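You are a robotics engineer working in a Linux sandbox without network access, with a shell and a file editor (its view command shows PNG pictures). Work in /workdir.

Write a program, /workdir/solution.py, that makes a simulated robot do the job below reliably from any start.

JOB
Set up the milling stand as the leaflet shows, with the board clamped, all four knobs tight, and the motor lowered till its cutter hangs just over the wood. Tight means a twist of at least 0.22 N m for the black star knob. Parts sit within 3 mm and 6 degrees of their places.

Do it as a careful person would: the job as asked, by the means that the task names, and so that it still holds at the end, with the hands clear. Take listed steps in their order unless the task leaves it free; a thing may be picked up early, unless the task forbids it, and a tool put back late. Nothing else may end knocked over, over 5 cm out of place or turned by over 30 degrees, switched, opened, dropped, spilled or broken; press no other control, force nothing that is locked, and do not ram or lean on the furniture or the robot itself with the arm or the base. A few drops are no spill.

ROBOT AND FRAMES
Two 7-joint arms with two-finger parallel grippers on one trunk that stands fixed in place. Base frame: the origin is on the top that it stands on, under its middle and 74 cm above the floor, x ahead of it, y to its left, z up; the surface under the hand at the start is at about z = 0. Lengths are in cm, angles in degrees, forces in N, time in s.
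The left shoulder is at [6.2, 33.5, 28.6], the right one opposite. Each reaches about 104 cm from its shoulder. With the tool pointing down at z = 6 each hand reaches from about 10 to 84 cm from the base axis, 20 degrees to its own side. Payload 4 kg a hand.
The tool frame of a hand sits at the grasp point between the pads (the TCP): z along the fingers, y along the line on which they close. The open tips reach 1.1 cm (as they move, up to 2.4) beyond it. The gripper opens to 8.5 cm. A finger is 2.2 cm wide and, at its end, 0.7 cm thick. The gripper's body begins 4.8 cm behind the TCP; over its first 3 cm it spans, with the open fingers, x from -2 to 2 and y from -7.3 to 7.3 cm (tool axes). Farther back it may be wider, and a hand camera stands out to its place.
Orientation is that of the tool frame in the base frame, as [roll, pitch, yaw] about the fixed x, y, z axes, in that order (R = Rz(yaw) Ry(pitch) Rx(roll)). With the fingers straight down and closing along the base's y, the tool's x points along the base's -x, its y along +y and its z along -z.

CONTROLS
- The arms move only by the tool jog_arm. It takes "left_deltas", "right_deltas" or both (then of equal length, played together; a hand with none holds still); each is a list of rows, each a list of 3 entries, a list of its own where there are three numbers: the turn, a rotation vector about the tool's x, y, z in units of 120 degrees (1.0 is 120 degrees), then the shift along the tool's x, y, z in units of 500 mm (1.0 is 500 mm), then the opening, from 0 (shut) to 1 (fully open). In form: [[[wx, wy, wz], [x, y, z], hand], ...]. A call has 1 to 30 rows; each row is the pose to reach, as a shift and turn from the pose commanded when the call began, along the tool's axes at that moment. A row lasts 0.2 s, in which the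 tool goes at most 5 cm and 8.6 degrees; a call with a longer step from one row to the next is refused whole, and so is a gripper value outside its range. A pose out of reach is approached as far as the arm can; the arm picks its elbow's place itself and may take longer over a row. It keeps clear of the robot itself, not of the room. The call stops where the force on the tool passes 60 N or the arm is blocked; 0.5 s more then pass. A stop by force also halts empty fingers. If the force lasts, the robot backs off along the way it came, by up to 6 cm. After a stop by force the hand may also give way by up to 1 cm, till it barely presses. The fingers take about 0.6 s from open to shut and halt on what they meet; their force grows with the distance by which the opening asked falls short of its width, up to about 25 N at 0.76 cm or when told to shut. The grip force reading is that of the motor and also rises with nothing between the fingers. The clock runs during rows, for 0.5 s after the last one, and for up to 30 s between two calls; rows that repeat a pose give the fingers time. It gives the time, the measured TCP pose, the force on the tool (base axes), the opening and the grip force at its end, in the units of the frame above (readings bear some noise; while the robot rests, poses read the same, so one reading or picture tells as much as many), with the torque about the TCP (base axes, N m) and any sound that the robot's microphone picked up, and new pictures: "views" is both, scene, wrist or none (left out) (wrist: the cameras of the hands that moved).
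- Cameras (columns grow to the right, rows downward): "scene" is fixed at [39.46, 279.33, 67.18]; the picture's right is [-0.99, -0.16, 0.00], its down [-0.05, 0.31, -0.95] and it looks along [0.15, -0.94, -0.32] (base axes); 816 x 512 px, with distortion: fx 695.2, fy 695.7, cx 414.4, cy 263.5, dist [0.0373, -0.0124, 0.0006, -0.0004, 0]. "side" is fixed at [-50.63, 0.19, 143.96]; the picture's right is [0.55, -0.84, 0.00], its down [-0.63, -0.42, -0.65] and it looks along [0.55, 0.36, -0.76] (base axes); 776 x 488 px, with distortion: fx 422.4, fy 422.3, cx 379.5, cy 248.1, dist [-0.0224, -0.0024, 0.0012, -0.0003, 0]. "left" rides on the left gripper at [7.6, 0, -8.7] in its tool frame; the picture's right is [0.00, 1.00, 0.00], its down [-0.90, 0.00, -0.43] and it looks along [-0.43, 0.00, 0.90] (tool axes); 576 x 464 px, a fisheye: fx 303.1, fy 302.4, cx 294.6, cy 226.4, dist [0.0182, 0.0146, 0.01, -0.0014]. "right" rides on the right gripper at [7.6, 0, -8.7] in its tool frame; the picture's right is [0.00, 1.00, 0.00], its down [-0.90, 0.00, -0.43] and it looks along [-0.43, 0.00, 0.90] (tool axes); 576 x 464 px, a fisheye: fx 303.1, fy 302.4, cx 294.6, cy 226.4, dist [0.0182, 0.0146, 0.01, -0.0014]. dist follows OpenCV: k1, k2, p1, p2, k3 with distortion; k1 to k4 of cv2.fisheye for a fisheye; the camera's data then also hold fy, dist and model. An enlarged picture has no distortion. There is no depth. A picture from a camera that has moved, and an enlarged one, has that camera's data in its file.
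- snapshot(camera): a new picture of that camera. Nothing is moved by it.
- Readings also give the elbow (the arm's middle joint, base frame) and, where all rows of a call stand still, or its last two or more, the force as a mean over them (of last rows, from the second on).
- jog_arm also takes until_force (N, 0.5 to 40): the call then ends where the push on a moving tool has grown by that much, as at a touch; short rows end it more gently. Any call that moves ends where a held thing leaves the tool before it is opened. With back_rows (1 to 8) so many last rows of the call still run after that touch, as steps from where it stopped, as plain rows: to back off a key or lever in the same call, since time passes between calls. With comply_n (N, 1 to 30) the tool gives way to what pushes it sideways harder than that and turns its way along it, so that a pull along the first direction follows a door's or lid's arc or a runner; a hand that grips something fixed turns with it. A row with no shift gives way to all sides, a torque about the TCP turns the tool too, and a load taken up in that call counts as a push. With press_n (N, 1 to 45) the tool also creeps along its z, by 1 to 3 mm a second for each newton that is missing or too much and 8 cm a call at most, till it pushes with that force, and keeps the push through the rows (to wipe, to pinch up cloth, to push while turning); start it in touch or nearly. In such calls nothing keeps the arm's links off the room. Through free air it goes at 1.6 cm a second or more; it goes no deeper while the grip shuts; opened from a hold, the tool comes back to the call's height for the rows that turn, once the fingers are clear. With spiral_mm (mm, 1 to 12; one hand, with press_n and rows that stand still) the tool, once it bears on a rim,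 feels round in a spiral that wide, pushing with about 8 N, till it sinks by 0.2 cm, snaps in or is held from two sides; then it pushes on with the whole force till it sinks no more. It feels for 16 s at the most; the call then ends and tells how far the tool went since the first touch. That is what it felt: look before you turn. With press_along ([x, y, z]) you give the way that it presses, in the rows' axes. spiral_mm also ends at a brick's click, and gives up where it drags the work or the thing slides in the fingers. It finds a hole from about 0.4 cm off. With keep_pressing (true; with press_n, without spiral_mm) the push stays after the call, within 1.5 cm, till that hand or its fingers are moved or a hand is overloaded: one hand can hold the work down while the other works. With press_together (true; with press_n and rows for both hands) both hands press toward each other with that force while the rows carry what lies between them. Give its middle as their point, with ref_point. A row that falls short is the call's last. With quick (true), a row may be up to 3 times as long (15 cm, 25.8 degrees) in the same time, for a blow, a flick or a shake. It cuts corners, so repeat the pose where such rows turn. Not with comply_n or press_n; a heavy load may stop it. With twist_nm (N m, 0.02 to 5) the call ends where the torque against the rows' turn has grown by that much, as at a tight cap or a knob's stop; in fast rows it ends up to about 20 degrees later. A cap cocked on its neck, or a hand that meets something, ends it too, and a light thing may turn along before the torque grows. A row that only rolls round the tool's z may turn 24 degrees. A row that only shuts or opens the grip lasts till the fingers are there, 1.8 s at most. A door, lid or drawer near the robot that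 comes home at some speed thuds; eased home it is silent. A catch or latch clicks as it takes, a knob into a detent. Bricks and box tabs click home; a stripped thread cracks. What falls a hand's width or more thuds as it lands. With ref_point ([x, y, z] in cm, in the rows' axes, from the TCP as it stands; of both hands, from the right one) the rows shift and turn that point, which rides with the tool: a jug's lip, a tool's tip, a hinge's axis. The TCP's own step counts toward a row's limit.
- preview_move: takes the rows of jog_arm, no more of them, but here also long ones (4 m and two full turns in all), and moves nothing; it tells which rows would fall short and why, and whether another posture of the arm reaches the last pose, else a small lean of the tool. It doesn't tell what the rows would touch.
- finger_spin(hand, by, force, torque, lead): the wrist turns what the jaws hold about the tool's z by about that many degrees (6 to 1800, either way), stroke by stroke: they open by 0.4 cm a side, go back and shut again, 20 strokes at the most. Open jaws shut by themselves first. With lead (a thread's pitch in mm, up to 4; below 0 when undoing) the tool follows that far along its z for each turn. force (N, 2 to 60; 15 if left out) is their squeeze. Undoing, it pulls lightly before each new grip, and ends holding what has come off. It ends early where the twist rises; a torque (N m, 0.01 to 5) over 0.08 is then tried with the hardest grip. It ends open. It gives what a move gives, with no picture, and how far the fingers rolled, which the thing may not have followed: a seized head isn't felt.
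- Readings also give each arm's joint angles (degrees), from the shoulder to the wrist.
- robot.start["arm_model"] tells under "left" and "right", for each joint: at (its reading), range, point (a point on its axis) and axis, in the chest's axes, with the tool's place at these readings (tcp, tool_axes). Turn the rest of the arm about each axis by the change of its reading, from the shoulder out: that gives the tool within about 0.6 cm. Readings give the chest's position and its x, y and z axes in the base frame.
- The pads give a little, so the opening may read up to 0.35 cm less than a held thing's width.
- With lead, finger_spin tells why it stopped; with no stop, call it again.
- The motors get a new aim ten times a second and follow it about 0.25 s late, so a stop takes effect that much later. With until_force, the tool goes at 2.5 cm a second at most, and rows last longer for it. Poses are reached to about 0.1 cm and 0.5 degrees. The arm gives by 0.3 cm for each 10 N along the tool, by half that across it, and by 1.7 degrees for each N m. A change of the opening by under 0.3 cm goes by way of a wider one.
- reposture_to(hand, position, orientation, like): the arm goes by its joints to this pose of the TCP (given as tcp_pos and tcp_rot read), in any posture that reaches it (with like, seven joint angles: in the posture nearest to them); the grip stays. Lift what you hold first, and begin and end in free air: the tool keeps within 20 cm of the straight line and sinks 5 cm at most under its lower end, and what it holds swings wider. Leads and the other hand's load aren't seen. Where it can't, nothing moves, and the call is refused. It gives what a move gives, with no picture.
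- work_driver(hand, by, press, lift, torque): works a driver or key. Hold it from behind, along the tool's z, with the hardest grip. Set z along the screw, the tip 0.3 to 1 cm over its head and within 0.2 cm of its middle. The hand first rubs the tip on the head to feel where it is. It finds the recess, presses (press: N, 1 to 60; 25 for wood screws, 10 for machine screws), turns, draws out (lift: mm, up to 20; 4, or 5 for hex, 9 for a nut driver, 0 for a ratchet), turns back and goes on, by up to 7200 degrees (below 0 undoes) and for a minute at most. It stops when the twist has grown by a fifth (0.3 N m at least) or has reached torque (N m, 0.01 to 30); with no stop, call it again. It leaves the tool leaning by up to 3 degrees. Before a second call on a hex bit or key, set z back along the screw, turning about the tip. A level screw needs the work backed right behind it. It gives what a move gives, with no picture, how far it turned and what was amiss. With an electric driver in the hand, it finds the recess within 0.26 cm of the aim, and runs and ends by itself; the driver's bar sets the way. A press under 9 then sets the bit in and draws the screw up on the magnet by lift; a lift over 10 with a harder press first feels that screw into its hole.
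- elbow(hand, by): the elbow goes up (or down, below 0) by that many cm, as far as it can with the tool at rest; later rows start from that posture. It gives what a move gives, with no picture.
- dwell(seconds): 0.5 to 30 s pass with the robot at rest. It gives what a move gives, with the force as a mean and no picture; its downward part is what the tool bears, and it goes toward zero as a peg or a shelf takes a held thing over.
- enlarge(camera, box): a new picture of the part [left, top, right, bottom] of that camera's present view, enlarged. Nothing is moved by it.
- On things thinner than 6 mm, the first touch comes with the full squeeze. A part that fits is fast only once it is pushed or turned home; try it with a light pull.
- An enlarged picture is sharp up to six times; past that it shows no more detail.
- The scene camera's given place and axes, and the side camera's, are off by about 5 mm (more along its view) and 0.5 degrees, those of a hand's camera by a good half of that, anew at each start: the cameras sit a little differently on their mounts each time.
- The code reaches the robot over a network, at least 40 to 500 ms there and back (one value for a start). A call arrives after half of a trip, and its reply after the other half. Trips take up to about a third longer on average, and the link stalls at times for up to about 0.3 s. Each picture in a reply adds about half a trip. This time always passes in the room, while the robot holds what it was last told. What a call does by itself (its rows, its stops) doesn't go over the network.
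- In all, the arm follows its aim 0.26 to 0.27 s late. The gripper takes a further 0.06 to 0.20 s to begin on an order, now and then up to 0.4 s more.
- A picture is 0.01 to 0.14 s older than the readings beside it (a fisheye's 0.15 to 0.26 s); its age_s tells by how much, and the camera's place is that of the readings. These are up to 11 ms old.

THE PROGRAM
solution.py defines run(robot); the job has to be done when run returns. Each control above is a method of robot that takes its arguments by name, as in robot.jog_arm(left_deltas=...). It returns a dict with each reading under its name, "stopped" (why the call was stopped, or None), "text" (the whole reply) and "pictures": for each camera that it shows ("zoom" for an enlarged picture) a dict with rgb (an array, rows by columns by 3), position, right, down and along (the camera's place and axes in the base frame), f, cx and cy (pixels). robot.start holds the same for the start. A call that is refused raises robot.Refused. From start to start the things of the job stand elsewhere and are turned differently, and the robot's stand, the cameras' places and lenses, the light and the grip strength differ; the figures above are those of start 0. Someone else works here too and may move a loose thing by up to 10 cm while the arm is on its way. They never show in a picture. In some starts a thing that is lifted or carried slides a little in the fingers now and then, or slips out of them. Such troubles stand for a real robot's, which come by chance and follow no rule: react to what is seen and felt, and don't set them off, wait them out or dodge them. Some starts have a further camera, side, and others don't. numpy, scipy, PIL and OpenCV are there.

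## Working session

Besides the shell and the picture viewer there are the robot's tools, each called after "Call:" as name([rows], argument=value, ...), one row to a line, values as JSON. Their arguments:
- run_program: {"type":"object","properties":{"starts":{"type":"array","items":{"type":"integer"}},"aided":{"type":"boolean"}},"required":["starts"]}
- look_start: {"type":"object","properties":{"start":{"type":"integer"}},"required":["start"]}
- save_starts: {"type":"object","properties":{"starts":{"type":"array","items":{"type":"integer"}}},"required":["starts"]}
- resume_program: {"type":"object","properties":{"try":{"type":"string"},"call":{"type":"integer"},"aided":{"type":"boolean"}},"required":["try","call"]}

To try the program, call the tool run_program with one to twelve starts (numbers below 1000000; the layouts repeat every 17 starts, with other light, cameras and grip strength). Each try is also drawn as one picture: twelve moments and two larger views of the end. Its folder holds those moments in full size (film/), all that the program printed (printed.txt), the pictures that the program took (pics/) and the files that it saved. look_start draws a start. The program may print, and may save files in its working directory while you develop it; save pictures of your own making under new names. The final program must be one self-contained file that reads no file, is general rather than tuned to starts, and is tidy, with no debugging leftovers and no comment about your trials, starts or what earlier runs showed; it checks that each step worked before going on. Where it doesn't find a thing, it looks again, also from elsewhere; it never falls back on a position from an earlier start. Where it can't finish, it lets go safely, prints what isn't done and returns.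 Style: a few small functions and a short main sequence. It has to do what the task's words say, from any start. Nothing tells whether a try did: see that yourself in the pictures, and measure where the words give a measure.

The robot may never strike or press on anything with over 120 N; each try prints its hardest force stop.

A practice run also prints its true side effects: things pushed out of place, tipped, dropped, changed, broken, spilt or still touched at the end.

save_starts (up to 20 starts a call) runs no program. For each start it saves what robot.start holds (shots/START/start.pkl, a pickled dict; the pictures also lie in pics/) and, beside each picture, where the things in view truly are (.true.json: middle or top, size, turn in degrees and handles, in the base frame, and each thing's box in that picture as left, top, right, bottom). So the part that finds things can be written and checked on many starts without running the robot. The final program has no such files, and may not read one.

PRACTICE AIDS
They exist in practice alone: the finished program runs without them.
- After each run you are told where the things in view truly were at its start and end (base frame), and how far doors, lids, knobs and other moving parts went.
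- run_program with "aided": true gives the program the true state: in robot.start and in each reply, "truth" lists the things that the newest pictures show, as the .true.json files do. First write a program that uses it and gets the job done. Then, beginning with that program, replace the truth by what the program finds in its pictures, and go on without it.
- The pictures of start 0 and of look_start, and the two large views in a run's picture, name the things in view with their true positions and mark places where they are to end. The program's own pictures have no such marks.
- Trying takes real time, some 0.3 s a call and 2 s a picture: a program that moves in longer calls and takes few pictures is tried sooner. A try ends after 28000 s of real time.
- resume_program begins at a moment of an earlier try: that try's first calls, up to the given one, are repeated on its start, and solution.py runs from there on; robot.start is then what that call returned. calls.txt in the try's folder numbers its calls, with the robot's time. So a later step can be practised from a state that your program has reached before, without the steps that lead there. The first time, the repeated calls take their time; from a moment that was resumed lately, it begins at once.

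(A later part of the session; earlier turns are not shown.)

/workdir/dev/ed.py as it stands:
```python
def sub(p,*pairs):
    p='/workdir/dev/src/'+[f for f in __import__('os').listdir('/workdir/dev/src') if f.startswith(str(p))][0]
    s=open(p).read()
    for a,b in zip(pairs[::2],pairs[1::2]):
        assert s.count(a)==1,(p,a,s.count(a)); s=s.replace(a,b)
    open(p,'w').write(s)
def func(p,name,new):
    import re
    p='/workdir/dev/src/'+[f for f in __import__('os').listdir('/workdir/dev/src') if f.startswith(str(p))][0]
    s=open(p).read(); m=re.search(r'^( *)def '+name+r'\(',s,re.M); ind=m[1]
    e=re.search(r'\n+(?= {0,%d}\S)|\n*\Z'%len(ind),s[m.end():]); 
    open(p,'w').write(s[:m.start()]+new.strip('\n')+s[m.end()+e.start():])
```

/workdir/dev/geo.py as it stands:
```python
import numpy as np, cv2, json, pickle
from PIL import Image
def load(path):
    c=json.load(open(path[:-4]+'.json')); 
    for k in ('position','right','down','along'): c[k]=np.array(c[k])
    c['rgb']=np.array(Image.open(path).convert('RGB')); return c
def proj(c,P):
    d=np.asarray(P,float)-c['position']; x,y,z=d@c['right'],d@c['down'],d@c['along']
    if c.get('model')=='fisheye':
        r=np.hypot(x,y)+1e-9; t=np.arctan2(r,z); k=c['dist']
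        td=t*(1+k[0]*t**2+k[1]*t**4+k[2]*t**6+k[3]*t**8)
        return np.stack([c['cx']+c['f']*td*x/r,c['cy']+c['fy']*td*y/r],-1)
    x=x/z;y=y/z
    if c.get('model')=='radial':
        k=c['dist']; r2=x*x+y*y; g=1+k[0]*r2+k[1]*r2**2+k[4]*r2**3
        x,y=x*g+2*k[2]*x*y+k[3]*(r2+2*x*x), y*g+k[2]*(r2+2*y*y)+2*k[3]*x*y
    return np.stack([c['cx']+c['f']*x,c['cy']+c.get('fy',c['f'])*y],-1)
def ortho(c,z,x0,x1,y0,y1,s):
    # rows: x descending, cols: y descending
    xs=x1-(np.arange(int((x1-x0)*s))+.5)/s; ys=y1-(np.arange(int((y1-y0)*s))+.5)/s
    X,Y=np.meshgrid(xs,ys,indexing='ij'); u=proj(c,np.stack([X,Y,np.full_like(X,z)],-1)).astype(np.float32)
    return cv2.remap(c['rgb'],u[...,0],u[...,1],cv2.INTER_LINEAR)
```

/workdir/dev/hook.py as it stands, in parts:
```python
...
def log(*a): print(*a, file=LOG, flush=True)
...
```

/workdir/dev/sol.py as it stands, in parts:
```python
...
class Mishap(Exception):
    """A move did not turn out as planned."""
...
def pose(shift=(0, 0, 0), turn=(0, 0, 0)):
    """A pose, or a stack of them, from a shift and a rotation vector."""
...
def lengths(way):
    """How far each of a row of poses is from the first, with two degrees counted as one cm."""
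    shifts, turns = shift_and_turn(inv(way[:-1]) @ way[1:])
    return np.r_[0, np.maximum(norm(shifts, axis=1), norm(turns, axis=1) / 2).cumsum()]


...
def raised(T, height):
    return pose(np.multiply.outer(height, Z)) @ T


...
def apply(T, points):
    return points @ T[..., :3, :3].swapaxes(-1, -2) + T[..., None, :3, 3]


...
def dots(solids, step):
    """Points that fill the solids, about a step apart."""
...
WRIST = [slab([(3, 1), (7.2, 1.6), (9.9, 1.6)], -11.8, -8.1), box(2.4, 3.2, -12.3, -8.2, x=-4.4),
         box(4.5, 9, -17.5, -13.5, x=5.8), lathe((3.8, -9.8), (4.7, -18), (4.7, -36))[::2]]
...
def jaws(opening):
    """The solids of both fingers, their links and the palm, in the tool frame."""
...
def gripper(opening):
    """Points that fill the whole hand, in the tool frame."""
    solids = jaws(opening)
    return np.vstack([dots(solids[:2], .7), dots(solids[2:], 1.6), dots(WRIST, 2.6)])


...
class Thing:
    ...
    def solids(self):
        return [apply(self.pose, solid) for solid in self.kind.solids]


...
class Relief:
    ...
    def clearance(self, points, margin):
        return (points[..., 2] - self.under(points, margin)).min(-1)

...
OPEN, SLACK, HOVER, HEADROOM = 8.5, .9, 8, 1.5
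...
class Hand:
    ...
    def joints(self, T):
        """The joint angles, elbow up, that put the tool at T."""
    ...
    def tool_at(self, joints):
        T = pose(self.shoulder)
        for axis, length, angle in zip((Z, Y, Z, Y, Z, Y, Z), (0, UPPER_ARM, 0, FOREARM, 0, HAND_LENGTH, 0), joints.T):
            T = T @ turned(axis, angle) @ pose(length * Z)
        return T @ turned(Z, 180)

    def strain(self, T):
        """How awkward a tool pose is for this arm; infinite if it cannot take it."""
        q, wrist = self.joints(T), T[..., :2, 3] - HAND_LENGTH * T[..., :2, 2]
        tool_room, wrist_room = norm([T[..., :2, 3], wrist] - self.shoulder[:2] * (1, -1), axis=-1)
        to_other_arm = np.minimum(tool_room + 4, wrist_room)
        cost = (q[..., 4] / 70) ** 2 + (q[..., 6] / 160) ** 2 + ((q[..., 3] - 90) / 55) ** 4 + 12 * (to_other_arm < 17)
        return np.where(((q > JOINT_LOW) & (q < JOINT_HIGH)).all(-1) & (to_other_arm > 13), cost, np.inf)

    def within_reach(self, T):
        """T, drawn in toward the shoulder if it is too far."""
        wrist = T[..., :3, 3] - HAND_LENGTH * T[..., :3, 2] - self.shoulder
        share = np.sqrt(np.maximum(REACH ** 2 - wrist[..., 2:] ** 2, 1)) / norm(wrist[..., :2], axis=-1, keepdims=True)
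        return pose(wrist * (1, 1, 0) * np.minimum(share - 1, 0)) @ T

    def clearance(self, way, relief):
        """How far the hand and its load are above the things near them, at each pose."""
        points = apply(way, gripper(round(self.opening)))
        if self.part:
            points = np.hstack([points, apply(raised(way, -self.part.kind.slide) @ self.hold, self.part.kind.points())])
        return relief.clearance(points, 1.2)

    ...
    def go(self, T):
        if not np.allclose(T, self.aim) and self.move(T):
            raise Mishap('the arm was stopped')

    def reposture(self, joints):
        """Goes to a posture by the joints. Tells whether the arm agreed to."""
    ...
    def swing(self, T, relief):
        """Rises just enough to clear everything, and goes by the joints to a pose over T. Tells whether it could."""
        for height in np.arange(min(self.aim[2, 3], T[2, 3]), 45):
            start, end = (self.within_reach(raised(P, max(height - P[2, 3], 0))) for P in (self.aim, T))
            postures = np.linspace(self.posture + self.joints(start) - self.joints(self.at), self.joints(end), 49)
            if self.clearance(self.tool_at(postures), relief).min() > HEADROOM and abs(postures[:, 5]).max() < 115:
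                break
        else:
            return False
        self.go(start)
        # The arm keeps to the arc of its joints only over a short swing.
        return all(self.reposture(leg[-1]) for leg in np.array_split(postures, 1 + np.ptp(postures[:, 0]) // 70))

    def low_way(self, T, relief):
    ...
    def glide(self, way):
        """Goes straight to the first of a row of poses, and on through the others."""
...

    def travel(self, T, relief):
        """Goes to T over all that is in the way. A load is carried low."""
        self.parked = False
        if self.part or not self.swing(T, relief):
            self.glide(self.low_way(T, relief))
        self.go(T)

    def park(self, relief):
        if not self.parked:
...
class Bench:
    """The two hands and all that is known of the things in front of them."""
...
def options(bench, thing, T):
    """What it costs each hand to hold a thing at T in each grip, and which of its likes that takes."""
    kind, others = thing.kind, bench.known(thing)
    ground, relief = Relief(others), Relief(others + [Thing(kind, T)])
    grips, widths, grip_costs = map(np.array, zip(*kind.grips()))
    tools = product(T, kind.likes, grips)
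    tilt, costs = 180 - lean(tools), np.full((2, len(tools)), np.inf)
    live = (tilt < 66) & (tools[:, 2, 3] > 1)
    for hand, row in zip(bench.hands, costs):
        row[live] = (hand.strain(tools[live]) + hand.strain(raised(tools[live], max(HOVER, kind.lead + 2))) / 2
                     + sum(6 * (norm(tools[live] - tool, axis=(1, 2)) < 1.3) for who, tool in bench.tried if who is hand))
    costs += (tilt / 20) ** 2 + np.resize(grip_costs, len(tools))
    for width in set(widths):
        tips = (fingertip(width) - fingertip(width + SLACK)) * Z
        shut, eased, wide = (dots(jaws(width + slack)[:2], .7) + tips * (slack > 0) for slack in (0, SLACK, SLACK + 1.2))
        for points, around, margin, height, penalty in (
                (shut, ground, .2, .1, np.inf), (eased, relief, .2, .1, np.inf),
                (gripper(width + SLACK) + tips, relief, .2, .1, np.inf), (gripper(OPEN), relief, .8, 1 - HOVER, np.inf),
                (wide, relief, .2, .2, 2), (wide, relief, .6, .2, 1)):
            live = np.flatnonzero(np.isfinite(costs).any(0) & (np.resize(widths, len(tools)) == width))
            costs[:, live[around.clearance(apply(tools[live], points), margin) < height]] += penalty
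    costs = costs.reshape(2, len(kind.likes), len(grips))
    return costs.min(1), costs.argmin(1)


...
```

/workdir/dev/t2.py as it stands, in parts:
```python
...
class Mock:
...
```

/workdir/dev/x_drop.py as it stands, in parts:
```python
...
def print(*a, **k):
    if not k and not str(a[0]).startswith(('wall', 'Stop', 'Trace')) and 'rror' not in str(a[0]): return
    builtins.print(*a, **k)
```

```bash
cd /workdir/dev && c() { cut -c1-${1:-215}; }; echo A; grep -m2 -B5 'fingers met' ../runs/019_start1004/log.txt | c; echo B; grep -m3 -B5 -A1 'arm was stopped' ../runs/019_start1002/log.txt | grep -v '^# check' | c 290; echo C; grep -m3 -B7 'arm was stopped' ../runs/019_start1011/log.txt | grep -v '^# check' | c 290; echo C2; grep 'arm was stopped' -A3 ../runs/019_start1011/log.txt | tail -9 | c; echo D; grep -m1 -B4 'not where' ../runs/019_start1001/log.txt | c; echo E; grep -B6 -A3 'no free way' ../runs/019_start1004/log.txt | c; echo F;  grep -h -B3 'fell short' ../runs/019_start10{05,10}/log.txt | c
```

```text
A
66 view right f 237.7
# check star knob 1.67 2.8917910447761197 [35.87, 4.32, 4.45] hd 46.3 lean 180.0 moved [ 0.07 -0.04]  (0.1s)
67 176s r jog  [34.56, 3.91, 12.18] [179.6, -59.9, 16.4] F [0.7, -0.5, 0.0] M [0.03, 0.01, 0.01] w 4.93 [85, 43, 1, 135, -68, -58, 1]
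68 178s r jog {'until_force': 8} [34.55, 3.9, 8.2] [179.6, -60.0, 16.4] F [0.6, 0.0, -0.3] M [-0.03, 0.02, -0.05] w 4.93 [84, 51, 0, 134, -65, -61, -6]
69 179s r jog {'until_force': 6} [34.53, 3.9, 8.07] [179.9, -59.8, 16.2] F [0.0, 0.8, -0.2] M [0.01, 0.07, 0.03] w 4.93 [84, 51, 0, 134, -65, -61, -6] stopped in row 1 (right hand): the force on the tool changed by 
!! MISHAP the fingers met something
--
74 view right f 237.7
# check star knob 1.66 2.8917910447761197 [35.89, 4.35, 4.45] hd 46.2 lean 180.0 moved [0.02 0.03]  (0.0s)
75 189s r jog  [34.61, 3.95, 12.27] [179.8, -59.9, 16.3] F [-0.4, 0.2, -0.4] M [-0.02, 0.01, 0.04] w 4.92 [84, 43, 0, 135, -68, -59, 1]
76 192s r jog {'until_force': 8} [34.53, 4.04, 8.19] [179.8, -59.9, 16.3] F [0.5, -0.3, -0.4] M [0.0, 0.0, -0.01] w 4.92 [84, 51, 0, 134, -65, -61, -5]
77 193s r jog {'until_force': 6} [34.58, 3.98, 8.08] [-180.0, -59.8, 16.1] F [0.1, -0.6, 0.8] M [0.0, 0.02, 0.01] w 4.92 [84, 51, 0, 134, -65, -61, -6] stopped in row 1 (right hand): the force on the tool changed by
!! MISHAP the fingers met something
B
226 620s r jog {'until_force': 8} [11.51, 14.84, 6.41] [179.6, -59.9, -21.4] F [0.4, 0.1, 0.8] M [-0.01, 0.0, -0.01] w 4.92 [101, 69, -14, 67, 51, 98, -153]
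227 622s r jog {'until_force': 6} [11.47, 14.92, 2.17] [179.6, -59.9, -21.4] F [0.0, 0.3, 0.3] M [0.02, 0.01, 0.0] w 4.92 [102, 73, -13, 65, 51, 95, -154]
228 624s r jog  [11.47, 14.92, 2.18] [179.6, -59.9, -21.3] F [0.0, 0.1, 0.1] M [-0.03, -0.04, -0.01] w 3.99 [102, 73, -13, 65, 51, 95, -154]
229 625s r jog {'until_force': 22} [11.54, 14.77, 3.9] [179.6, -59.8, -21.4] F [-0.1, -0.6, -0.4] M [-0.02, -0.04, 0.01] w 3.99 [102, 71, -13, 66, 51, 96, -154]
230 628s r jog  [11.87, 14.7, 33.11] [179.9, -59.9, -22.0] F [0.1, -0.4, -0.4] M [0.01, -0.01, -0.01] w 3.99 [101, 47, -14, 59, 53, 118, -131]
!! MISHAP the arm was stopped
231 631s r jog  [11.39, 14.08, 11.3] [179.9, -60.5, -21.1] F [0.7, -1.5, -3.1] M [-0.07, -0.19, 0.07] w 0.02 [101, 63, -15, 70, 51, 100, -152] heard: thud, thud stopped in row 10 (right hand): the held thing left the tool; the commanded pose is now the measured one
--
# plan star knob right cost 72.1 tilt 60 at [-5.4 18.1  2.2] grip [0.  1.3 0.2] w 4 to [28.53, -16.01, 1.4] hd 0.0 lean 75.0 (3.7s)
246 reposture_to REFUSED it found no way there; nothing moved {'position': [-5.4, 18.1, 10.2], 'like': [126.3, 68.4, -0.0, 57.5, 43.4, 98.2, -140.0], 'orientation': [180.0, -60.0, -2.0]}
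247 685s r jog  [-5.31, 14.1, 10.23] [174.2, 20.3, 141.2] F [-0.6, -1.1, -0.9] M [0.02, -0.02, -0.01] w 8.53 [99, 49, -24, 79, 32, 75, 9]
248 689s r jog  [-3.61, 15.88, 10.14] [139.1, -8.0, 70.4] F [0.1, 0.2, -0.3] M [0.0, 0.02, -0.01] w 8.53 [99, 65, -45, 68, 60, 102, -81]
249 692s r jog  [-4.43, 17.43, 10.16] [147.8, -45.2, 36.6] F [-0.5, -0.4, 0.2] M [-0.01, 0.01, 0.02] w 8.53 [104, 74, -52, 60, 76, 117, -128]
!! MISHAP the arm was stopped
# plan star knob right cost 72.5 tilt 60 at [-2.7 18.   2.2] grip [0.  1.3 0.2] w 4 to [28.53, -16.01, 1.4] hd 0.0 lean 75.0 (5.1s)
!! MISHAP there is no free way
# plan star knob right cost 78.1 tilt 60 at [-5.4 18.1  2.2] grip [0.  1.3 0.2] w 4 to [28.53, -16.01, 1.4] hd 0.0 lean 75.0 (3.5s)
250 700s r jog  [-4.44, 17.43, 10.17] [148.3, -45.8, 36.2] F [0.0, -0.1, -0.2] M [0.0, -0.04, 0.01] w 8.53 [104, 74, -52, 61, 76, 117, -129]
!! MISHAP the arm was stopped
# plan star knob right cost 78.5 tilt 60 at [-2.7 18.   2.2] grip [0.  1.3 0.2] w 4 to [28.53, -16.01, 1.4] hd 0.0 lean 75.0 (3.7s)
C
87 view left f 237.7
# in_hand star knob seen-hold [-0.  0. -0.] rot(tool) [0. 0. 0.] | hold err [-0.0, 0.01, -0.04] true yaw 85.0 tilt 75 hd 59.7
88 252s l jog {'until_force': 5} [20.07, 67.99, 2.68] [179.7, 45.2, 149.5] F [0.2, -0.8, 0.2] M [-0.06, 0.01, -0.01] w 3.99 [-59, 72, 62, 104, 107, -104, -173] stopped in row 1 (left hand): the force on the tool changed by as much as was asked; the commanded pose now lies on the row's line
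89 254s l jog  [20.14, 68.07, 2.69] [-179.6, 45.1, 150.5] F [0.7, 0.2, -0.4] M [-0.05, -0.02, 0.02] w 4.87 [-59, 72, 62, 104, 106, -104, -174]
90 255s l jog  [20.25, 68.06, 10.75] [180.0, 44.9, 149.8] F [0.7, 0.1, -0.9] M [-0.03, 0.03, -0.02] w 4.87 [-54, 69, 76, 104, 110, -117, -175]
91 257s l jog  [20.22, 68.08, 10.72] [180.0, 45.0, 149.8] F [0.3, 1.0, -0.6] M [-0.02, 0.01, -0.03] w 8.51 [-54, 69, 76, 104, 110, -117, -175]
92 258s l jog  [20.04, 67.86, 12.08] [179.4, 45.1, 149.4] F [-0.2, -0.1, 0.1] M [0.0, -0.03, -0.03] w 8.51 [-54, 67, 76, 104, 112, -117, -175]
!! MISHAP the arm was stopped
93 259s l jog  [19.96, 67.72, 12.96] [178.8, 44.8, 149.0] F [0.9, 0.6, -0.5] M [-0.01, -0.01, 0.0] w 8.51 [-54, 66, 77, 105, 113, -117, -175]
!! MISHAP the arm was stopped
--
# search star knob 0.38 [20.89, 67.72, -0.18] hd 4.4 lean 29.1 err [0.49, -0.3, -0.51] true yaw 105.0 tilt 54 (4.1s)
96 266s l jog  [19.86, 67.58, 13.92] [178.8, 44.7, 148.9] F [0.5, -1.2, -0.2] M [-0.01, -0.03, 0.01] w 8.51 [-54, 65, 78, 105, 114, -117, -175]
!! MISHAP the arm was stopped
C2
--
!! MISHAP the arm was stopped
141 412s l jog  [19.33, 62.23, 28.67] [166.9, 41.8, 133.5] F [-0.6, -0.4, 0.7] M [-0.02, -0.01, 0.01] w 8.51 [-46, 40, 85, 106, 130, -117, -175]
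!! MISHAP the arm was stopped
142 413s l jog  [19.33, 62.27, 28.85] [166.9, 41.8, 133.5] F [-0.3, -0.2, 0.7] M [-0.03, -0.01, -0.01] w 8.51 [-46, 40, 85, 106, 130, -117, -175]
!! MISHAP the arm was stopped
# search star knob 0.38 [20.89, 67.72, -0.18] hd 4.4 lean 29.1 err [0.49, -0.3, -0.51] true yaw 105.0 tilt 54 (4.2s)
143 421s l jog  [39.49, 45.49, 28.19] [165.2, 24.5, 58.8] F [0.0, -0.4, 0.4] M [0.01, -0.02, -0.02] w 8.51 [8, 37, 79, 95, 135, -106, -165]
144 425s l jog  [43.72, 14.81, 27.39] [170.7, 9.8, -13.3] F [-0.5, 0.9, 0.3] M [-0.01, -0.02, -0.04] w 8.51 [59, 35, 70, 86, 142, -94, -154]
D
107 290s r rep  [36.24, -7.6, 14.69] [179.6, -0.1, -3.3] F [-0.5, -0.4, 0.7] M [0.01, -0.02, 0.0] w 8.54 [39, 23, 0, 109, 0, 46, -43]
108 291s r jog  [36.31, -7.71, 12.62] [179.7, 0.0, -3.3] F [0.1, -0.9, 0.5] M [-0.05, -0.02, 0.05] w 8.54 [39, 25, 0, 111, 0, 43, -43]
109 view right f 237.7
# check star knob 0.30 1.6791044776119404 [36.31, -7.63, 4.45] hd -63.0 lean 180.0 moved [ 0.05 -0.01]  (0.0s)
!! MISHAP something is not where it was
E
382 view right f 668.0
383 938s r rep  [58.23, -25.89, 10.24] [179.9, 0.0, 120.1] F [-0.3, 0.1, 0.6] M [-0.01, 0.02, 0.0] w 8.48 [6, 41, -2, 86, 1, 52, 111]
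384 view right f 650.2
# search star knob 0.72 [60.2, -29.37, -0.0] hd -119.5 lean 0.0 err [0.1, -0.07, 0.03] true yaw 119.0 tilt 0 (6.6s)
# find_again  (41.2s)
# plan star knob right cost 20.8 tilt 0 at [ 60.2 -29.4   2.5] grip [0.  0.  2.5] w 3.45 to seat (3.6s)
!! MISHAP there is no free way
# plan star knob right cost 20.9 tilt 0 at [ 60.2 -29.4   2.5] grip [0.  0.  2.5] w 3.45 to seat (4.0s)
385 956s r rep  [60.21, -29.38, 10.46] [-179.9, 0.0, 60.5] F [-0.5, -0.1, 0.4] M [0.01, -0.02, 0.0] w 8.48 [3, 42, 0, 82, 0, 55, 56]
386 view right f 237.7
F
110 316s r jog  [25.95, 60.7, 10.07] [-179.9, -60.0, 90.2] F [-0.4, 0.1, -0.1] M [0.0, -0.02, 0.0] w 4.9 [68, 78, -18, 35, -28, 12, 52]
111 318s r jog {'until_force': 8} [25.94, 60.69, 5.96] [-179.8, -59.9, 90.1] F [-0.8, -0.7, 0.3] M [0.01, -0.02, -0.03] w 4.9 [67, 82, -22, 34, -27, 9, 56]
112 321s r jog {'until_force': 6} [25.98, 60.7, 2.0] [-179.9, -60.0, 90.2] F [-0.3, -0.7, 0.3] M [0.04, -0.03, 0.02] w 4.9 [67, 87, -26, 31, -26, 8, 59]
!! MISHAP the hand fell short
--
111 362s l jog  [24.3, -54.04, 10.43] [179.9, -42.7, -89.7] F [-0.2, 0.9, -0.2] M [-0.04, -0.01, 0.02] w 4.92 [63, 73, -39, 41, 38, 31, 0]
112 364s l jog {'until_force': 8} [24.15, -53.85, 6.48] [179.9, -42.8, -89.6] F [0.6, 0.9, 0.2] M [-0.01, 0.01, 0.01] w 4.92 [63, 75, -37, 43, 38, 27, 0]
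113 367s l jog {'until_force': 6} [24.24, -53.86, 2.33] [-180.0, -42.7, -89.7] F [0.6, 0.3, -0.7] M [0.0, 0.01, 0.01] w 4.92 [64, 78, -36, 42, 39, 24, 0]
!! MISHAP the hand fell short
```

```bash
cd /workdir/dev && export OMP_NUM_THREADS=1 OPENBLAS_NUM_THREADS=1; sed -n '/^7[5-9] /,/^88 /p' ../runs/019_start1011/log.txt | grep -v '^#' | cut -c1-170; cat > t67.py <<'E'
from off import *
import t2,re,collections
b=Bench(t2.Mock(0)); H=dict(l=b.hands[0],r=b.hands[1]); rows=[]
for f in sorted(glob.glob('../runs/01[789]*/log.txt')):
    for l in open(f):
        m=re.match(r'(\d+) (\d+)s (\w) (\w+) .*?(\[[^\]]*\]) (\[[^\]]*\]) F.*w [\d.]+ (\[[^\]]*\])(.*)',l)
        if not m: continue
        h=H[m[3]]; q=np.array(eval(m[7]))*h.signs; T=pose(eval(m[5]),Rotation.from_euler('xyz',eval(m[6]),degrees=True).as_rotvec(degrees=True)); mq=h.joints(T)
        rows.append((abs(q[2]),abs(q-mq).max(),f[8:21],m[1],q,mq.round()))
r=np.array([x[:2] for x in rows]); print(len(r),[(t,int((r[:,0]>t).sum())) for t in (20,40,60)],[(t,int((r[:,1]>t).sum())) for t in (40,60,90,150)])
seen=set(); last=None
for x in rows:
    if x[1]>70 and (last is None or last[0]!=x[2] or int(x[3])-last[1]>15): print(x[2:])
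    if x[1]>70: last=(x[2],int(x[3]))
print(len(gripper(5)),[len(dots(jaws(5)[2:],s)) for s in (1.6,1.2,1)],len(dots(WRIST,2.6)))
E
python3 t67.py; grep -h -m3 'elb' ../runs/*/calls.txt | head -5
```

```text
75 view left f 237.7
76 222s l jog  [28.56, -26.72, 10.18] [-179.9, -60.1, -88.3] F [0.0, 0.3, -0.5] M [-0.03, 0.0, 0.0] w 4.93 [58, 49, 2, 117, 38, -49, -11]
77 224s l jog {'until_force': 8} [28.54, -26.71, 6.33] [-179.9, -60.1, -88.3] F [0.3, 0.2, 0.1] M [-0.04, 0.0, -0.02] w 4.93 [58, 54, 2, 116, 35, -53, -8]
78 227s l jog {'until_force': 6} [28.58, -26.68, 2.23] [-179.9, -60.1, -88.3] F [0.6, 0.1, 0.2] M [-0.05, -0.02, 0.02] w 4.93 [59, 60, 3, 114, 33, -57, -6]
79 228s l jog  [28.55, -26.64, 2.31] [-180.0, -60.1, -87.7] F [0.0, 0.1, 0.4] M [0.01, 0.01, 0.0] w 3.99 [59, 60, 3, 114, 33, -57, -5]
80 230s l jog {'until_force': 22} [28.58, -26.62, 3.74] [-179.9, -60.1, -87.8] F [0.8, -0.5, 1.1] M [0.01, 0.04, 0.02] w 3.99 [59, 58, 3, 115, 33, -56, -6]
81 231s l jog  [28.64, -26.64, 4.76] [-180.0, -60.1, -87.7] F [-0.1, 0.4, -0.5] M [0.01, 0.04, 0.02] w 3.99 [58, 57, 3, 115, 34, -55, -7]
82 236s l jog  [55.89, -2.42, 27.27] [177.8, -43.1, -43.2] F [0.2, 0.8, -0.6] M [-0.1, 0.0, 0.0] w 3.99 [42, 20, 16, 104, 123, -21, -117]
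83 240s l jog  [59.46, 37.08, 34.26] [176.4, -21.2, 13.2] F [-0.1, 0.4, -0.2] M [0.0, -0.01, 0.0] w 3.99 [41, 26, 71, 86, 144, -66, -159]
84 244s l jog  [38.0, 60.49, 7.54] [176.6, 6.6, 76.8] F [0.4, 0.3, 0.3] M [0.03, 0.02, 0.01] w 3.99 [-5, 52, 66, 107, 123, -68, -161]
85 248s l jog  [20.12, 68.05, 5.23] [179.7, 45.2, 149.5] F [0.0, 0.0, 0.0] M [0.02, 0.01, 0.0] w 3.99 [-58, 69, 64, 104, 109, -106, -175]
86 250s l jog  [20.16, 68.07, 4.57] [179.7, 45.2, 149.5] F [0.6, 0.3, 0.5] M [-0.01, 0.03, -0.03] w 3.99 [-58, 70, 64, 104, 108, -106, -174]
87 view left f 237.7
88 252s l jog {'until_force': 5} [20.07, 67.99, 2.68] [179.7, 45.2, 149.5] F [0.2, -0.8, 0.2] M [-0.06, 0.01, -0.01] w 3.99 [-59, 72, 62, 104, 107, -104, -173] stopped in
10729 [(20, 2019), (40, 769), (60, 434)] [(40, 919), (60, 629), (90, 529), (150, 482)]
('017_start2000', '4', array([ -39,   28,   76,   77,  -27,   94, -146]), array([   6.,   12.,    0.,   79.,    0.,   88., -174.]))
('017_start2000', '209', array([-31,  54, -56,  88,  48,  64, 160]), array([ -62.,   40.,    0.,   90.,    0.,   50., -162.]))
('017_start2000', '490', array([  9,  47, -78, 124,  57,  59, 168]), array([ -41.,   20.,    0.,  126.,    0.,   34., -131.]))
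('017_start2000', '561', array([ -2,  52, -95, 124,  55,  73, 175]), array([ -59.,   12.,    0.,  126.,   -0.,   42., -119.]))
('017_start2000', '595', array([ 80,  39, -68, 106,  41,  63, 175]), array([  37.,   25.,    0.,  105.,    0.,   49., -144.]))
('017_start2001', '209', array([-31,  52, -56,  87,  46,  65, 161]), array([ -62.,   39.,    0.,   89.,    0.,   52., -162.]))
('017_start2001', '228', array([  9,  45, -76, 124,  55,  57, 171]), array([ -40.,   20.,    0.,  126.,    0.,   34., -130.]))
('017_start2001', '309', array([ -3,  52, -93, 125,  56,  70, 175]), array([ -58.,   13.,    0.,  127.,   -1.,   39., -118.]))
('017_start2001', '345', array([-21,  50, -55,  82,  43,  69, 167]), array([ -51.,   38.,    0.,   83.,    0.,   58., -161.]))
('017_start2002', '238', array([ 86,  41, -44,  98,  33,  55, 175]), array([  59.,   35.,    0.,   97.,   -0.,   48., -155.]))
('017_start2002', '257', array([  52,   62, -100,  137,   64,   76,  175]), array([  -1.,   13.,    0.,  139.,   -1.,   28., -100.]))
('017_start2002', '365', array([ 73,  45, -37,  75,  27,  68, 173]), array([  54.,   42.,    0.,   74.,   -1.,   64., -167.]))
('017_start2003', '245', array([  58,   65, -112,  140,   57,   84,  175]), array([  3.,  13.,   0., 138.,  -1.,  29., -96.]))
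('017_start2003', '280', array([  62,   52, -102,  140,   56,   68,  175]), array([   2.,   13.,    0.,  139.,   -1.,   27., -105.]))
('017_start2003', '311', array([ 92,  40, -71, 120,  47,  56, 175]), array([  46.,   24.,    0.,  119.,    0.,   38., -134.]))
('017_start2003', '394', array([-35,  48, -65,  91,  46,  70, 170]), array([ -71.,   31.,    0.,   93.,   -0.,   55., -151.]))
('017_start2003', '429', array([ 64,  52, -97, 120,  53,  76, 175]), array([   9.,   17.,    0.,  119.,   -0.,   44., -121.]))
('017_start2004', '5', array([ -40,   31,   83,   75,  -32,   99, -143]), array([   6.,   12.,    0.,   77.,    0.,   91., -174.]))
('017_start2004', '223', array([ 91,  37, -74, 127,  48,  52, 175]), array([  40.,   20.,    0.,  126.,    0.,   34., -131.]))
('017_start2004', '259', array([ 83,  43, -38,  89,  31,  57, 171]), array([  61.,   40.,    0.,   89.,    1.,   52., -164.]))
('017_start2004', '340', array([ 86,  27, -25, 102,  15,  53, 173]), array([  69.,   27.,    0.,  102.,    1.,   52., -172.]))
('017_start2004', '371', array([ 80,  39, -68, 106,  41,  64, 175]), array([  37.,   25.,    0.,  105.,    0.,   50., -144.]))
('017_start2005', '235', array([  1,  47, -73, 119,  54,  58, 169]), array([ -46.,   23.,    0.,  121.,   -0.,   36., -134.]))
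('017_start2005', '354', array([ 72,  44, -36,  74,  25,  69, 175]), array([  54.,   41.,    0.,   73.,   -1.,   65., -165.]))
('017_start2006', '202', array([  0,  46, -72, 119,  54,  57, 168]), array([ -46.,   23.,    0.,  121.,    0.,   36., -136.]))
('017_start2006', '221', array([  51,   63, -101,  136,   63,   78,  175]), array([  -2.,   13.,    0.,  138.,   -0.,   29., -101.]))
('017_start2006', '321', array([ 71,  46, -34,  75,  26,  66, 172]), array([  53.,   43.,    0.,   75.,    0.,   62., -169.]))
('017_start2007', '238', array([ 60,  37, -85, 135,  49,  53,  30]), array([  1.,  10.,   0., 137.,  -0.,  33.,  90.]))
('017_start2007', '280', array([  51,   62, -100,  136,   63,   77,  175]), array([  -2.,   13.,    0.,  138.,    0.,   29., -103.]))
('017_start2007', '366', array([ 11,  43, -71, 107,  47,  65, 171]), array([ -33.,   23.,    0.,  109.,    2.,   48., -144.]))
('017_start2008', '3', array([ 42,  35, -86,  73,  35, 101, 145]), array([ -1.,  14.,   0.,  75.,   0.,  91., 179.]))
('017_start2009', '230', array([  58,   64, -111,  140,   57,   82,  175]), array([  2.,  13.,   0., 139.,  -1.,  28., -98.]))
('017_start2009', '349', array([ 64,  52, -96, 121,  54,  75, 175]), array([   9.,   18.,    0.,  120.,   -1.,   42., -120.]))
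('017_start2010', '280', array([ 91,  40, -57, 107,  42,  55, 175]), array([  55.,   30.,    0.,  107.,    0.,   43., -145.]))
('017_start2010', '389', array([-19,  47, -79, 110,  51,  68, 172]), array([ -67.,   21.,    0.,  112.,    0.,   47., -136.]))
('017_start2010', '424', array([ 77,  51, -92, 116,  53,  75, 175]), array([  24.,   20.,    0.,  114.,   -0.,   45., -125.]))
('017_start2011', '254', array([  0,  46, -73, 119,  54,  59, 168]), array([ -46.,   23.,    0.,  120.,    1.,   37., -137.]))
('017_start2011', '278', array([ 92,  44, -53,  97,  39,  58, 175]), array([  60.,   36.,    0.,   97.,   -2.,   48., -148.]))
('017_start2011', '296', array([ 51,  60, -99, 137,  63,  75, 175]), array([  -3.,   13.,    0.,  139.,    1.,   28., -104.]))
('017_start2011', '408', array([ 12,  42, -70, 108,  45,  63, 174]), array([ -32.,   22.,    0.,  110.,    0.,   48., -141.]))
('018_start2000', '4', array([ -39,   28,   76,   77,  -27,   94, -146]), array([   6.,   12.,    0.,   79.,    0.,   88., -174.]))
('018_start2000', '223', array([-31,  54, -56,  87,  48,  66, 161]), array([ -62.,   40.,    0.,   88.,    1.,   52., -162.]))
('018_start2000', '245', array([ 85,  43, -40,  90,  32,  57, 175]), array([  61.,   39.,    0.,   89.,    0.,   51., -158.]))
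('018_start2000', '322', array([ -2,  52, -96, 124,  55,  73, 175]), array([ -58.,   12.,    0.,  126.,   -1.,   42., -118.]))
('018_start2000', '406', array([ 79,  40, -67, 107,  42,  62, 175]), array([  37.,   26.,    0.,  106.,    0.,   48., -143.]))
('018_start2005', '217', array([  0,  46, -72, 118,  54,  58, 169]), array([ -46.,   23.,    0.,  120.,   -0.,   37., -136.]))
('018_start2005', '238', array([ 51,  60, -99, 137,  63,  75, 175]), array([  -3.,   13.,    0.,  139.,    1.,   28., -104.]))
('018_start2005', '335', array([ 70,  44, -33,  73,  24,  69, 166]), array([  53.,   42.,    0.,   73.,    0.,   66., -177.]))
('018_start2006', '252', array([  0,  46, -72, 119,  54,  58, 169]), array([ -46.,   23.,    0.,  121.,    0.,   36., -136.]))
('018_start2006', '272', array([  51,   63, -101,  136,   63,   78,  175]), array([  -1.,   13.,    0.,  138.,   -1.,   29., -100.]))
('018_start2006', '369', array([ 69,  43, -32,  73,  24,  69, 166]), array([  53.,   41.,    0.,   73.,    1.,   66., -177.]))
('018_start2008', '3', array([ 42,  35, -86,  73,  35, 101, 145]), array([ -1.,  14.,   0.,  75.,   0.,  91., 179.]))
('018_start2008', '267', array([-16,  49, -65, 104,  51,  61, 167]), array([ -55.,   30.,    0.,  106.,    0.,   43., -146.]))
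('018_start2008', '288', array([ 27,  60, -96, 133,  64,  76, 175]), array([ -26.,   15.,    0.,  135.,    3.,   30., -109.]))
('018_start2010', '241', array([-45,  60, -50,  65,  44,  72, 168]), array([ -66.,   51.,    0.,   67.,    0.,   63., -166.]))
('018_start2010', '280', array([ 92,  40, -57, 108,  42,  54, 175]), array([  55.,   30.,    0.,  107.,   -0.,   42., -145.]))
('018_start2010', '368', array([104,  22, -54, 119,  24,  49, 175]), array([  63.,   17.,    0.,  119.,    0.,   45., -157.]))
('018_start2010', '406', array([ 77,  50, -92, 115,  53,  75, 175]), array([  24.,   20.,    0.,  114.,    0.,   46., -126.]))
('018_start3000', '291', array([ 62,  34, -86, 133,  45,  53,  35]), array([  1.,   8.,   0., 135.,  -0.,  37.,  91.]))
('018_start3000', '336', array([ 51,  60, -98, 136,  62,  74, 175]), array([  -3.,   13.,    0.,  138.,    1.,   29., -105.]))
('018_start3001', '217', array([  0,  46, -72, 119,  54,  58, 169]), array([ -46.,   23.,    0.,  121.,    0.,   36., -136.]))
('018_start3001', '238', array([  52,   63, -101,  136,   63,   78,  175]), array([  -1.,   13.,    0.,  138.,   -1.,   29., -100.]))
('018_start3001', '332', array([ 71,  44, -36,  75,  27,  68, 173]), array([  53.,   41.,    0.,   74.,    1.,   64., -167.]))
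('018_start3002', '4', array([ 40,  20, -78,  86,  19,  88, 142]), array([-14.,  10.,   0.,  85.,   0.,  84., 166.]))
('018_start3002', '225', array([  81,   58, -103,  136,   58,   75,  175]), array([  24.,   15.,    0.,  135.,   -1.,   30., -105.]))
('018_start3002', '248', array([ 93,  40, -59, 108,  42,  55, 175]), array([  55.,   29.,    0.,  107.,   -1.,   43., -144.]))
('018_start3002', '335', array([105,  22, -55, 120,  25,  48, 175]), array([  64.,   17.,    0.,  119.,   -0.,   44., -156.]))
('018_start3003', '240', array([-31,  54, -56,  88,  48,  64, 161]), array([ -62.,   40.,    0.,   89.,    0.,   50., -161.]))
('018_start3003', '262', array([ 85,  43, -40,  90,  32,  57, 175]), array([  61.,   39.,    0.,   89.,    0.,   51., -159.]))
('018_start3003', '357', array([ -2,  52, -96, 124,  55,  73, 175]), array([ -59.,   11.,    0.,  126.,   -0.,   42., -118.]))
('018_start3003', '395', array([ 79,  40, -68, 104,  40,  65, 175]), array([  37.,   26.,    0.,  103.,    0.,   52., -145.]))
('018_start3004', '223', array([-31,  52, -56,  87,  46,  65, 162]), array([ -62.,   39.,    0.,   89.,    0.,   52., -162.]))
('018_start3004', '243', array([  9,  45, -75, 124,  55,  57, 170]), array([ -40.,   20.,    0.,  126.,    0.,   34., -131.]))
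('018_start3004', '320', array([ -3,  52, -93, 125,  56,  70, 175]), array([ -58.,   13.,    0.,  127.,   -1.,   40., -118.]))
('018_start3004', '356', array([ 80,  39, -68, 106,  41,  63, 175]), array([  37.,   25.,    0.,  105.,    0.,   50., -143.]))
('018_start3005', '276', array([  0,  44, -72, 120,  55,  57, 167]), array([ -47.,   21.,    0.,  122.,    2.,   35., -139.]))
('018_start3005', '296', array([  51,   62, -100,  137,   63,   76,  175]), array([  -2.,   13.,    0.,  138.,   -0.,   28., -102.]))
('018_start3005', '389', array([ 73,  44, -37,  75,  27,  68, 173]), array([  54.,   41.,    0.,   74.,   -0.,   64., -166.]))
('018_start3006', '238', array([  61,   50, -100,  139,   55,   67,  175]), array([   2.,   13.,    0.,  138.,    1.,   29., -109.]))
('018_start3006', '274', array([ 93,  38, -70, 122,  47,  53, 175]), array([  46.,   23.,    0.,  121.,    0.,   36., -134.]))
('018_start3006', '366', array([-35,  49, -65,  91,  47,  71, 169]), array([ -72.,   32.,    0.,   93.,    0.,   56., -152.]))
('018_start3006', '426', array([ 64,  51, -95, 121,  54,  74, 175]), array([   9.,   18.,    0.,  120.,   -0.,   42., -121.]))
('019_start1001', '74', array([-32,  52, -54,  87,  46,  63, 162]), array([ -62.,   40.,    0.,   89.,    0.,   51., -162.]))
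('019_start1001', '160', array([ -93,   52,    1,  101,  100,   50, -150]), array([-92.,  53.,   0., 102., -80., -52.,  30.]))
('019_start1001', '234', array([-71,  29,  -4, 104, -20,   0,  24]), array([-74.,  29.,   0., 105.,  88.,  -2., -85.]))
('019_start1002', '128', array([ 83,  38, -37,  97,  28,  53, 174]), array([  59.,   35.,    0.,   96.,   -0.,   49., -160.]))
('019_start1002', '192', array([ 51,  61, -97, 137,  65,  73, 175]), array([  -2.,   15.,    0.,  139.,   -0.,   26., -102.]))
('019_start1002', '254', array([ 32,  47,  77, 119, -54,  62, 108]), array([ 81.,  21.,   0., 121.,  -0.,  38.,  51.]))
('019_start1002', '363', array([-25, -24,  72,  97,  22,  90, -29]), array([75., -0., -0., 95., -0., 85.,  0.]))
('019_start1004', '3', array([ 52,  33, -95,  81,  34, 100, 143]), array([ -0.,   8.,   0.,  82.,  -0.,  89., 180.]))
('019_start1004', '97', array([ 85,  16,  -1, 129,  90, -52, -40]), array([ 84.,  17.,   0., 129., -89.,  53., 140.]))
('019_start1004', '117', array([  74,   44,   13,  135, -110,   68,  175]), array([ 85.,  43.,   0., 136.,  69., -60.,  -1.]))
('019_start1004', '273', array([ 51,  59, -96, 137,  65,  72, 175]), array([  -3.,   14.,    0.,  139.,    1.,   26., -104.]))
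('019_start1004', '314', array([  46,   48,    2,  107,  113,   45, -155]), array([ 48.,  49.,   0., 108., -66., -47.,  25.]))
('019_start1004', '362', array([-22, -19,  74,  96,  19,  88, -23]), array([75., -0., -0., 95., -0., 85.,  0.]))
('019_start1005', '3', array([-81, -35,  53, 102,  33,  91,  84]), array([ 19.,  -8.,  -0., 102.,  -3.,  78., 133.]))
('019_start1005', '107', array([ 38,  49,  28,  89,  33,  -7, -48]), array([ 55.,  46.,   0.,  91., -57., -14.,  56.]))
('019_start1005', '182', array([ 83,  32, -46, 113,  31,  47, 159]), array([  51.,   27.,    0.,  112.,    0.,   41., -168.]))
('019_start1005', '351', array([ -20,   29,  -36,  132, -134,  -27,  112]), array([-48.,  27.,   0., 131.,   6.,  19., -26.]))
('019_start1010', '148', array([ 40,  17, -49, 140,  28,  30, 167]), array([   1.,   14.,    0.,  139.,    1.,   26., -160.]))
('019_start1010', '369', array([ 55,  25, -63, 119,  29,  51, 175]), array([   9.,   17.,    0.,  118.,   -0.,   45., -151.]))
('019_start1011', '82', array([ -42,   20,   16,  104,  123,  -21, -117]), array([-30.,  21.,   0., 104., -42.,  17.,  51.]))
('019_start1011', '175', array([-29, -27,  71,  96,  26,  93, -34]), array([75.,  0.,  0., 95., -0., 85., -0.]))
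('019_start1011', '228', array([  65,   49,   24,  118, -151,   53,  152]), array([ 83.,  46.,   0., 119.,  21., -46.,  -6.]))
('019_start1011', '273', array([-56,  33, -19, 115,  25,   3,  -5]), array([-71.,  32.,   0., 116., -72.,  10.,  88.]))
('019_start1011', '419', array([ 70,  45, -33,  75,  25,  67, 175]), array([  53.,   42.,    0.,   74.,    0.,   63., -167.]))
753 [262, 587, 728] 369
```

```bash
cd /workdir/dev && export OMP_NUM_THREADS=1 OPENBLAS_NUM_THREADS=1; python3 t11.py 1 3 6 9 > t11_before.txt; cat > e3.py <<'E'
from ed import *
sub(1, "dots(solids[2:], 1.6)", "dots(solids[2:], 1.1)")
sub(4, """        cost = (q[..., 4] / 70) ** 2 + (q[..., 6] / 160) ** 2 + ((q[..., 3] - 90) / 55) ** 4 + 12 * (to_other_arm < 17)
""", """        cost = (q[..., 1] / 65) ** 6 + ((q[..., 3] - 90) / 55) ** 4 + (q[..., 4] / 70) ** 2 + (q[..., 6] / 160) ** 2
        cost = cost + 12 * (to_other_arm < 17)
""", """            if self.clearance(self.tool_at(postures), relief).min() > HEADROOM and abs(postures[:, 5]).max() < 115:
""", """            bearable = abs(postures[:, 5]).max() < max(115, abs(self.posture[5]) + 1)
            if bearable and self.clearance(self.tool_at(postures), relief).min() > HEADROOM:
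""", """        return all(self.reposture(leg[-1]) for leg in np.array_split(postures, 1 + np.ptp(postures[:, 0]) // 70))
""", """        legs = np.array_split(postures, 1 + np.ptp(postures[:, :6], axis=0).max() // 70)
        return all(self.reposture(leg[-1]) for leg in legs)
""")
func(4, 'low_way', '''
    def skim(self, T, relief):
        """Goes to a pose over T as low as the things allow, by a way between the joints' arc and the straight line.

        Tells whether it could.
        """
        arc, ways = self.tool_at(np.linspace(self.joints(self.aim), self.joints(T), 200)), []
        for share in (0, .5, 1, -.5, 1.5):
            way = pose((np.linspace(self.aim, T, 200) - arc)[:, :3, 3] * (share, share, 1)) @ arc
            lift, along = np.maximum(HEADROOM - self.clearance(way, relief), 0), lengths(way)
            way = self.within_reach(raised(way, (lift - abs(along - along[:, None])).max(1)))
            joints = self.joints(way)
            if self.clearance(way, relief).min() > HEADROOM / 2 and abs(joints[:, 5]).max() < 117:
                effort = abs(np.diff(joints, axis=0)).sum() / 60 + np.isinf(self.strain(way)).sum()
                ways.append((way[:, 2, 3].mean() + effort, way))
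        if ways:
            self.glide(min(ways, key=lambda row: row[0])[1])
        return bool(ways)
''')
func(4, 'travel', '''
    def travel(self, T, relief):
        """Goes to T over all that is in the way. A load is carried low, unless the wrist has to bend the other way."""
        self.parked, low = False, self.part and self.posture[5] * self.joints(T)[5] > 100
        if not any(go_over(T, relief) for go_over in ((self.skim, self.swing) if low else (self.swing, self.skim))):
            raise Mishap('there is no free way')
        self.go(T)
''')
sub(6, """        row[live] = (hand.strain(tools[live]) + hand.strain(raised(tools[live], max(HOVER, kind.lead + 2))) / 2
                     + sum(6 * (norm(tools[live] - tool, axis=(1, 2)) < 1.3) for who, tool in bench.tried if who is hand))
""", """        repeats = sum(norm(tools[live] - tool, axis=(1, 2)) < 1.3 for who, tool in bench.tried if who is hand)
        above = raised(tools[live], max(HOVER, kind.lead + 2))
        row[live] = hand.strain(tools[live]) + hand.strain(above) / 2 + 6 * repeats ** 2
""", """        for points, around, margin, height, penalty in (
                (shut, ground, .2, .1, np.inf), (eased, relief, .2, .1, np.inf),
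                (gripper(width + SLACK) + tips, relief, .2, .1, np.inf), (gripper(OPEN), relief, .8, 1 - HOVER, np.inf),
                (wide, relief, .2, .2, 2), (wide, relief, .6, .2, 1)):
            live = np.flatnonzero(np.isfinite(costs).any(0) & (np.resize(widths, len(tools)) == width))
            costs[:, live[around.clearance(apply(tools[live], points), margin) < height]] += penalty
""", """        body = gripper(width + SLACK) + tips
        for points, around, margin, height, penalty in (
                (shut, ground, .2, .1, np.inf), (eased, relief, .2, .1, np.inf), (body, relief, .2, .1, np.inf),
                (gripper(OPEN), relief, .8, 1 - HOVER, np.inf), (body, ground, 2.5, .1, (tilt / 22) ** 2),
                (wide, relief, .2, .2, 2), (wide, relief, .6, .2, 1)):
            live = np.isfinite(costs).any(0) & (np.resize(widths, len(tools)) == width)
            live[live] = around.clearance(apply(tools[live], points), margin) < height
            costs += np.where(live, penalty, 0)
""")
E
python3 e3.py; python3 t11.py 1 3 6 9 > t11_after.txt; cat t11_before.txt; echo; cat t11_after.txt; cat t40.py
```

```text
1 y20 (27s): peg l3; peg l4; peg l4; peg l5/t15; boar l3; boar l5/t15; post l2; post l3; clam l3; clam l4; knob r2; knob l3; slee r4/t15; slee l2; brid l2; knob r21; knob l2; moto r2
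3 y-20 (19s): peg l3; peg l3; peg l3; peg l3; boar l2; boar l2; post r3; post l2; clam l5/t15; clam l4; knob r3; knob r3; slee r3; slee r3/t15; brid r3; knob r4; knob r7/t15 via [31.  8.] r2; moto r2
6 y-20 (17s): peg l3; peg l3; peg l3; peg l3; boar l2; boar r2; post r3; post l2; clam l4/t15; clam l4; knob r4; knob r3; slee r2; slee r2; brid r2; knob r7/t15 via [27.  8.] l3; knob r8/t15 via [27.  8.] r2; moto r2
9 y19 (20s): peg l3; peg l4; peg l4; peg l5/t15; boar l3; boar l5/t15; post l2; post l3; clam l3; clam l4; knob l2; knob l3; slee l4/t15; slee l8/t30; brid l2; knob r21; knob r3; moto r2

1 y20 (41s): peg l4; peg l4; peg l4; peg l6/t15; boar l3; boar l5/t15; post l2; post l3; clam l3; clam l4; knob r2; knob l3; slee r5/t15; slee l2; brid r3; knob r21; knob l2; moto r2
3 y-20 (29s): peg r4; peg l4; peg l3; peg l3; boar l3; boar l3; post r4; post l2; clam l6/t15; clam l4; knob r3; knob r3; slee r3; slee r4; brid r3; knob r4; knob r7/t15 via [19.  8.] r2; moto r2
6 y-20 (28s): peg r4; peg l4; peg l3; peg l3; boar l2; boar r3; post r4; post l2; clam l6/t15; clam l4; knob r4; knob r3; slee r2; slee r2; brid r3; knob r7/t15 via [27.  8.] l3; knob r9/t15 via [15.  8.] r2; moto r2
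9 y19 (34s): peg l3; peg l4; peg l4; peg l5/t15; boar l3; boar l5/t15; post l2; post l3; clam l3; clam l4; knob l3; knob l3; slee l4/t15; slee l10/t30; brid r3; knob r21; knob l3; moto r2
from mc import *
def carry_test(b,m):
    h=m.hand; tool=m.thing.pose@m.like@m.grip.tool; k=m.thing.kind
    h.aim=h.at=raised(tool,min(k.lead,2.5)); h.part=m.thing; h.hold=inv(m.grip.tool); h.opening=m.grip.width; old=m.thing.pose; m.thing.pose=None
    T=raised(m.target@m.grip.tool,k.lead+2 if m.to_seat else min(k.lead,6)+1.5); rel=Relief(b.known()); t0=time.process_time()
    try:
        w=h.low_way(T,rel); bad=np.isinf(h.strain(w)).sum(); P=apply(w@h.hold,k.points()); drop=rel.clearance(P,0)
        txt=f'{drop.mean():.0f}/{drop.max():.0f}'+(f' BAD{bad} {h.joints(w).min(0).round()} {h.joints(w).max(0).round()}' if bad else '')+(' JUMP' if abs(np.diff(h.joints(w),axis=0)).max()>10 else '')+(' STEP' if np.diff(lengths(w)).max()>1.7 else '')
    except Mishap: txt='NOWAY'
    h.part=None; m.thing.pose=old; return txt
def lay(s):
    b=mkbench(s); out=[]
    for kind,seat in STEPS:
        seat=b.plate.pose@seat; things=[t for t in b.loose() if t.kind is kind]; txt=''
        for _ in range(4):
            m=plan(b,things,seat); txt+=' '+carry_test(b,m)
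            m.thing.pose=m.target; things=[m.thing]
            if m.to_seat: break
        m.thing.fixed=True; out.append(kind.name.split()[-1][:2]+txt)
    return f'{s}: '+'; '.join(out)
if __name__=='__main__':
    for r in Pool(2).imap(lay,range(1,13)): print(r,flush=True)
```

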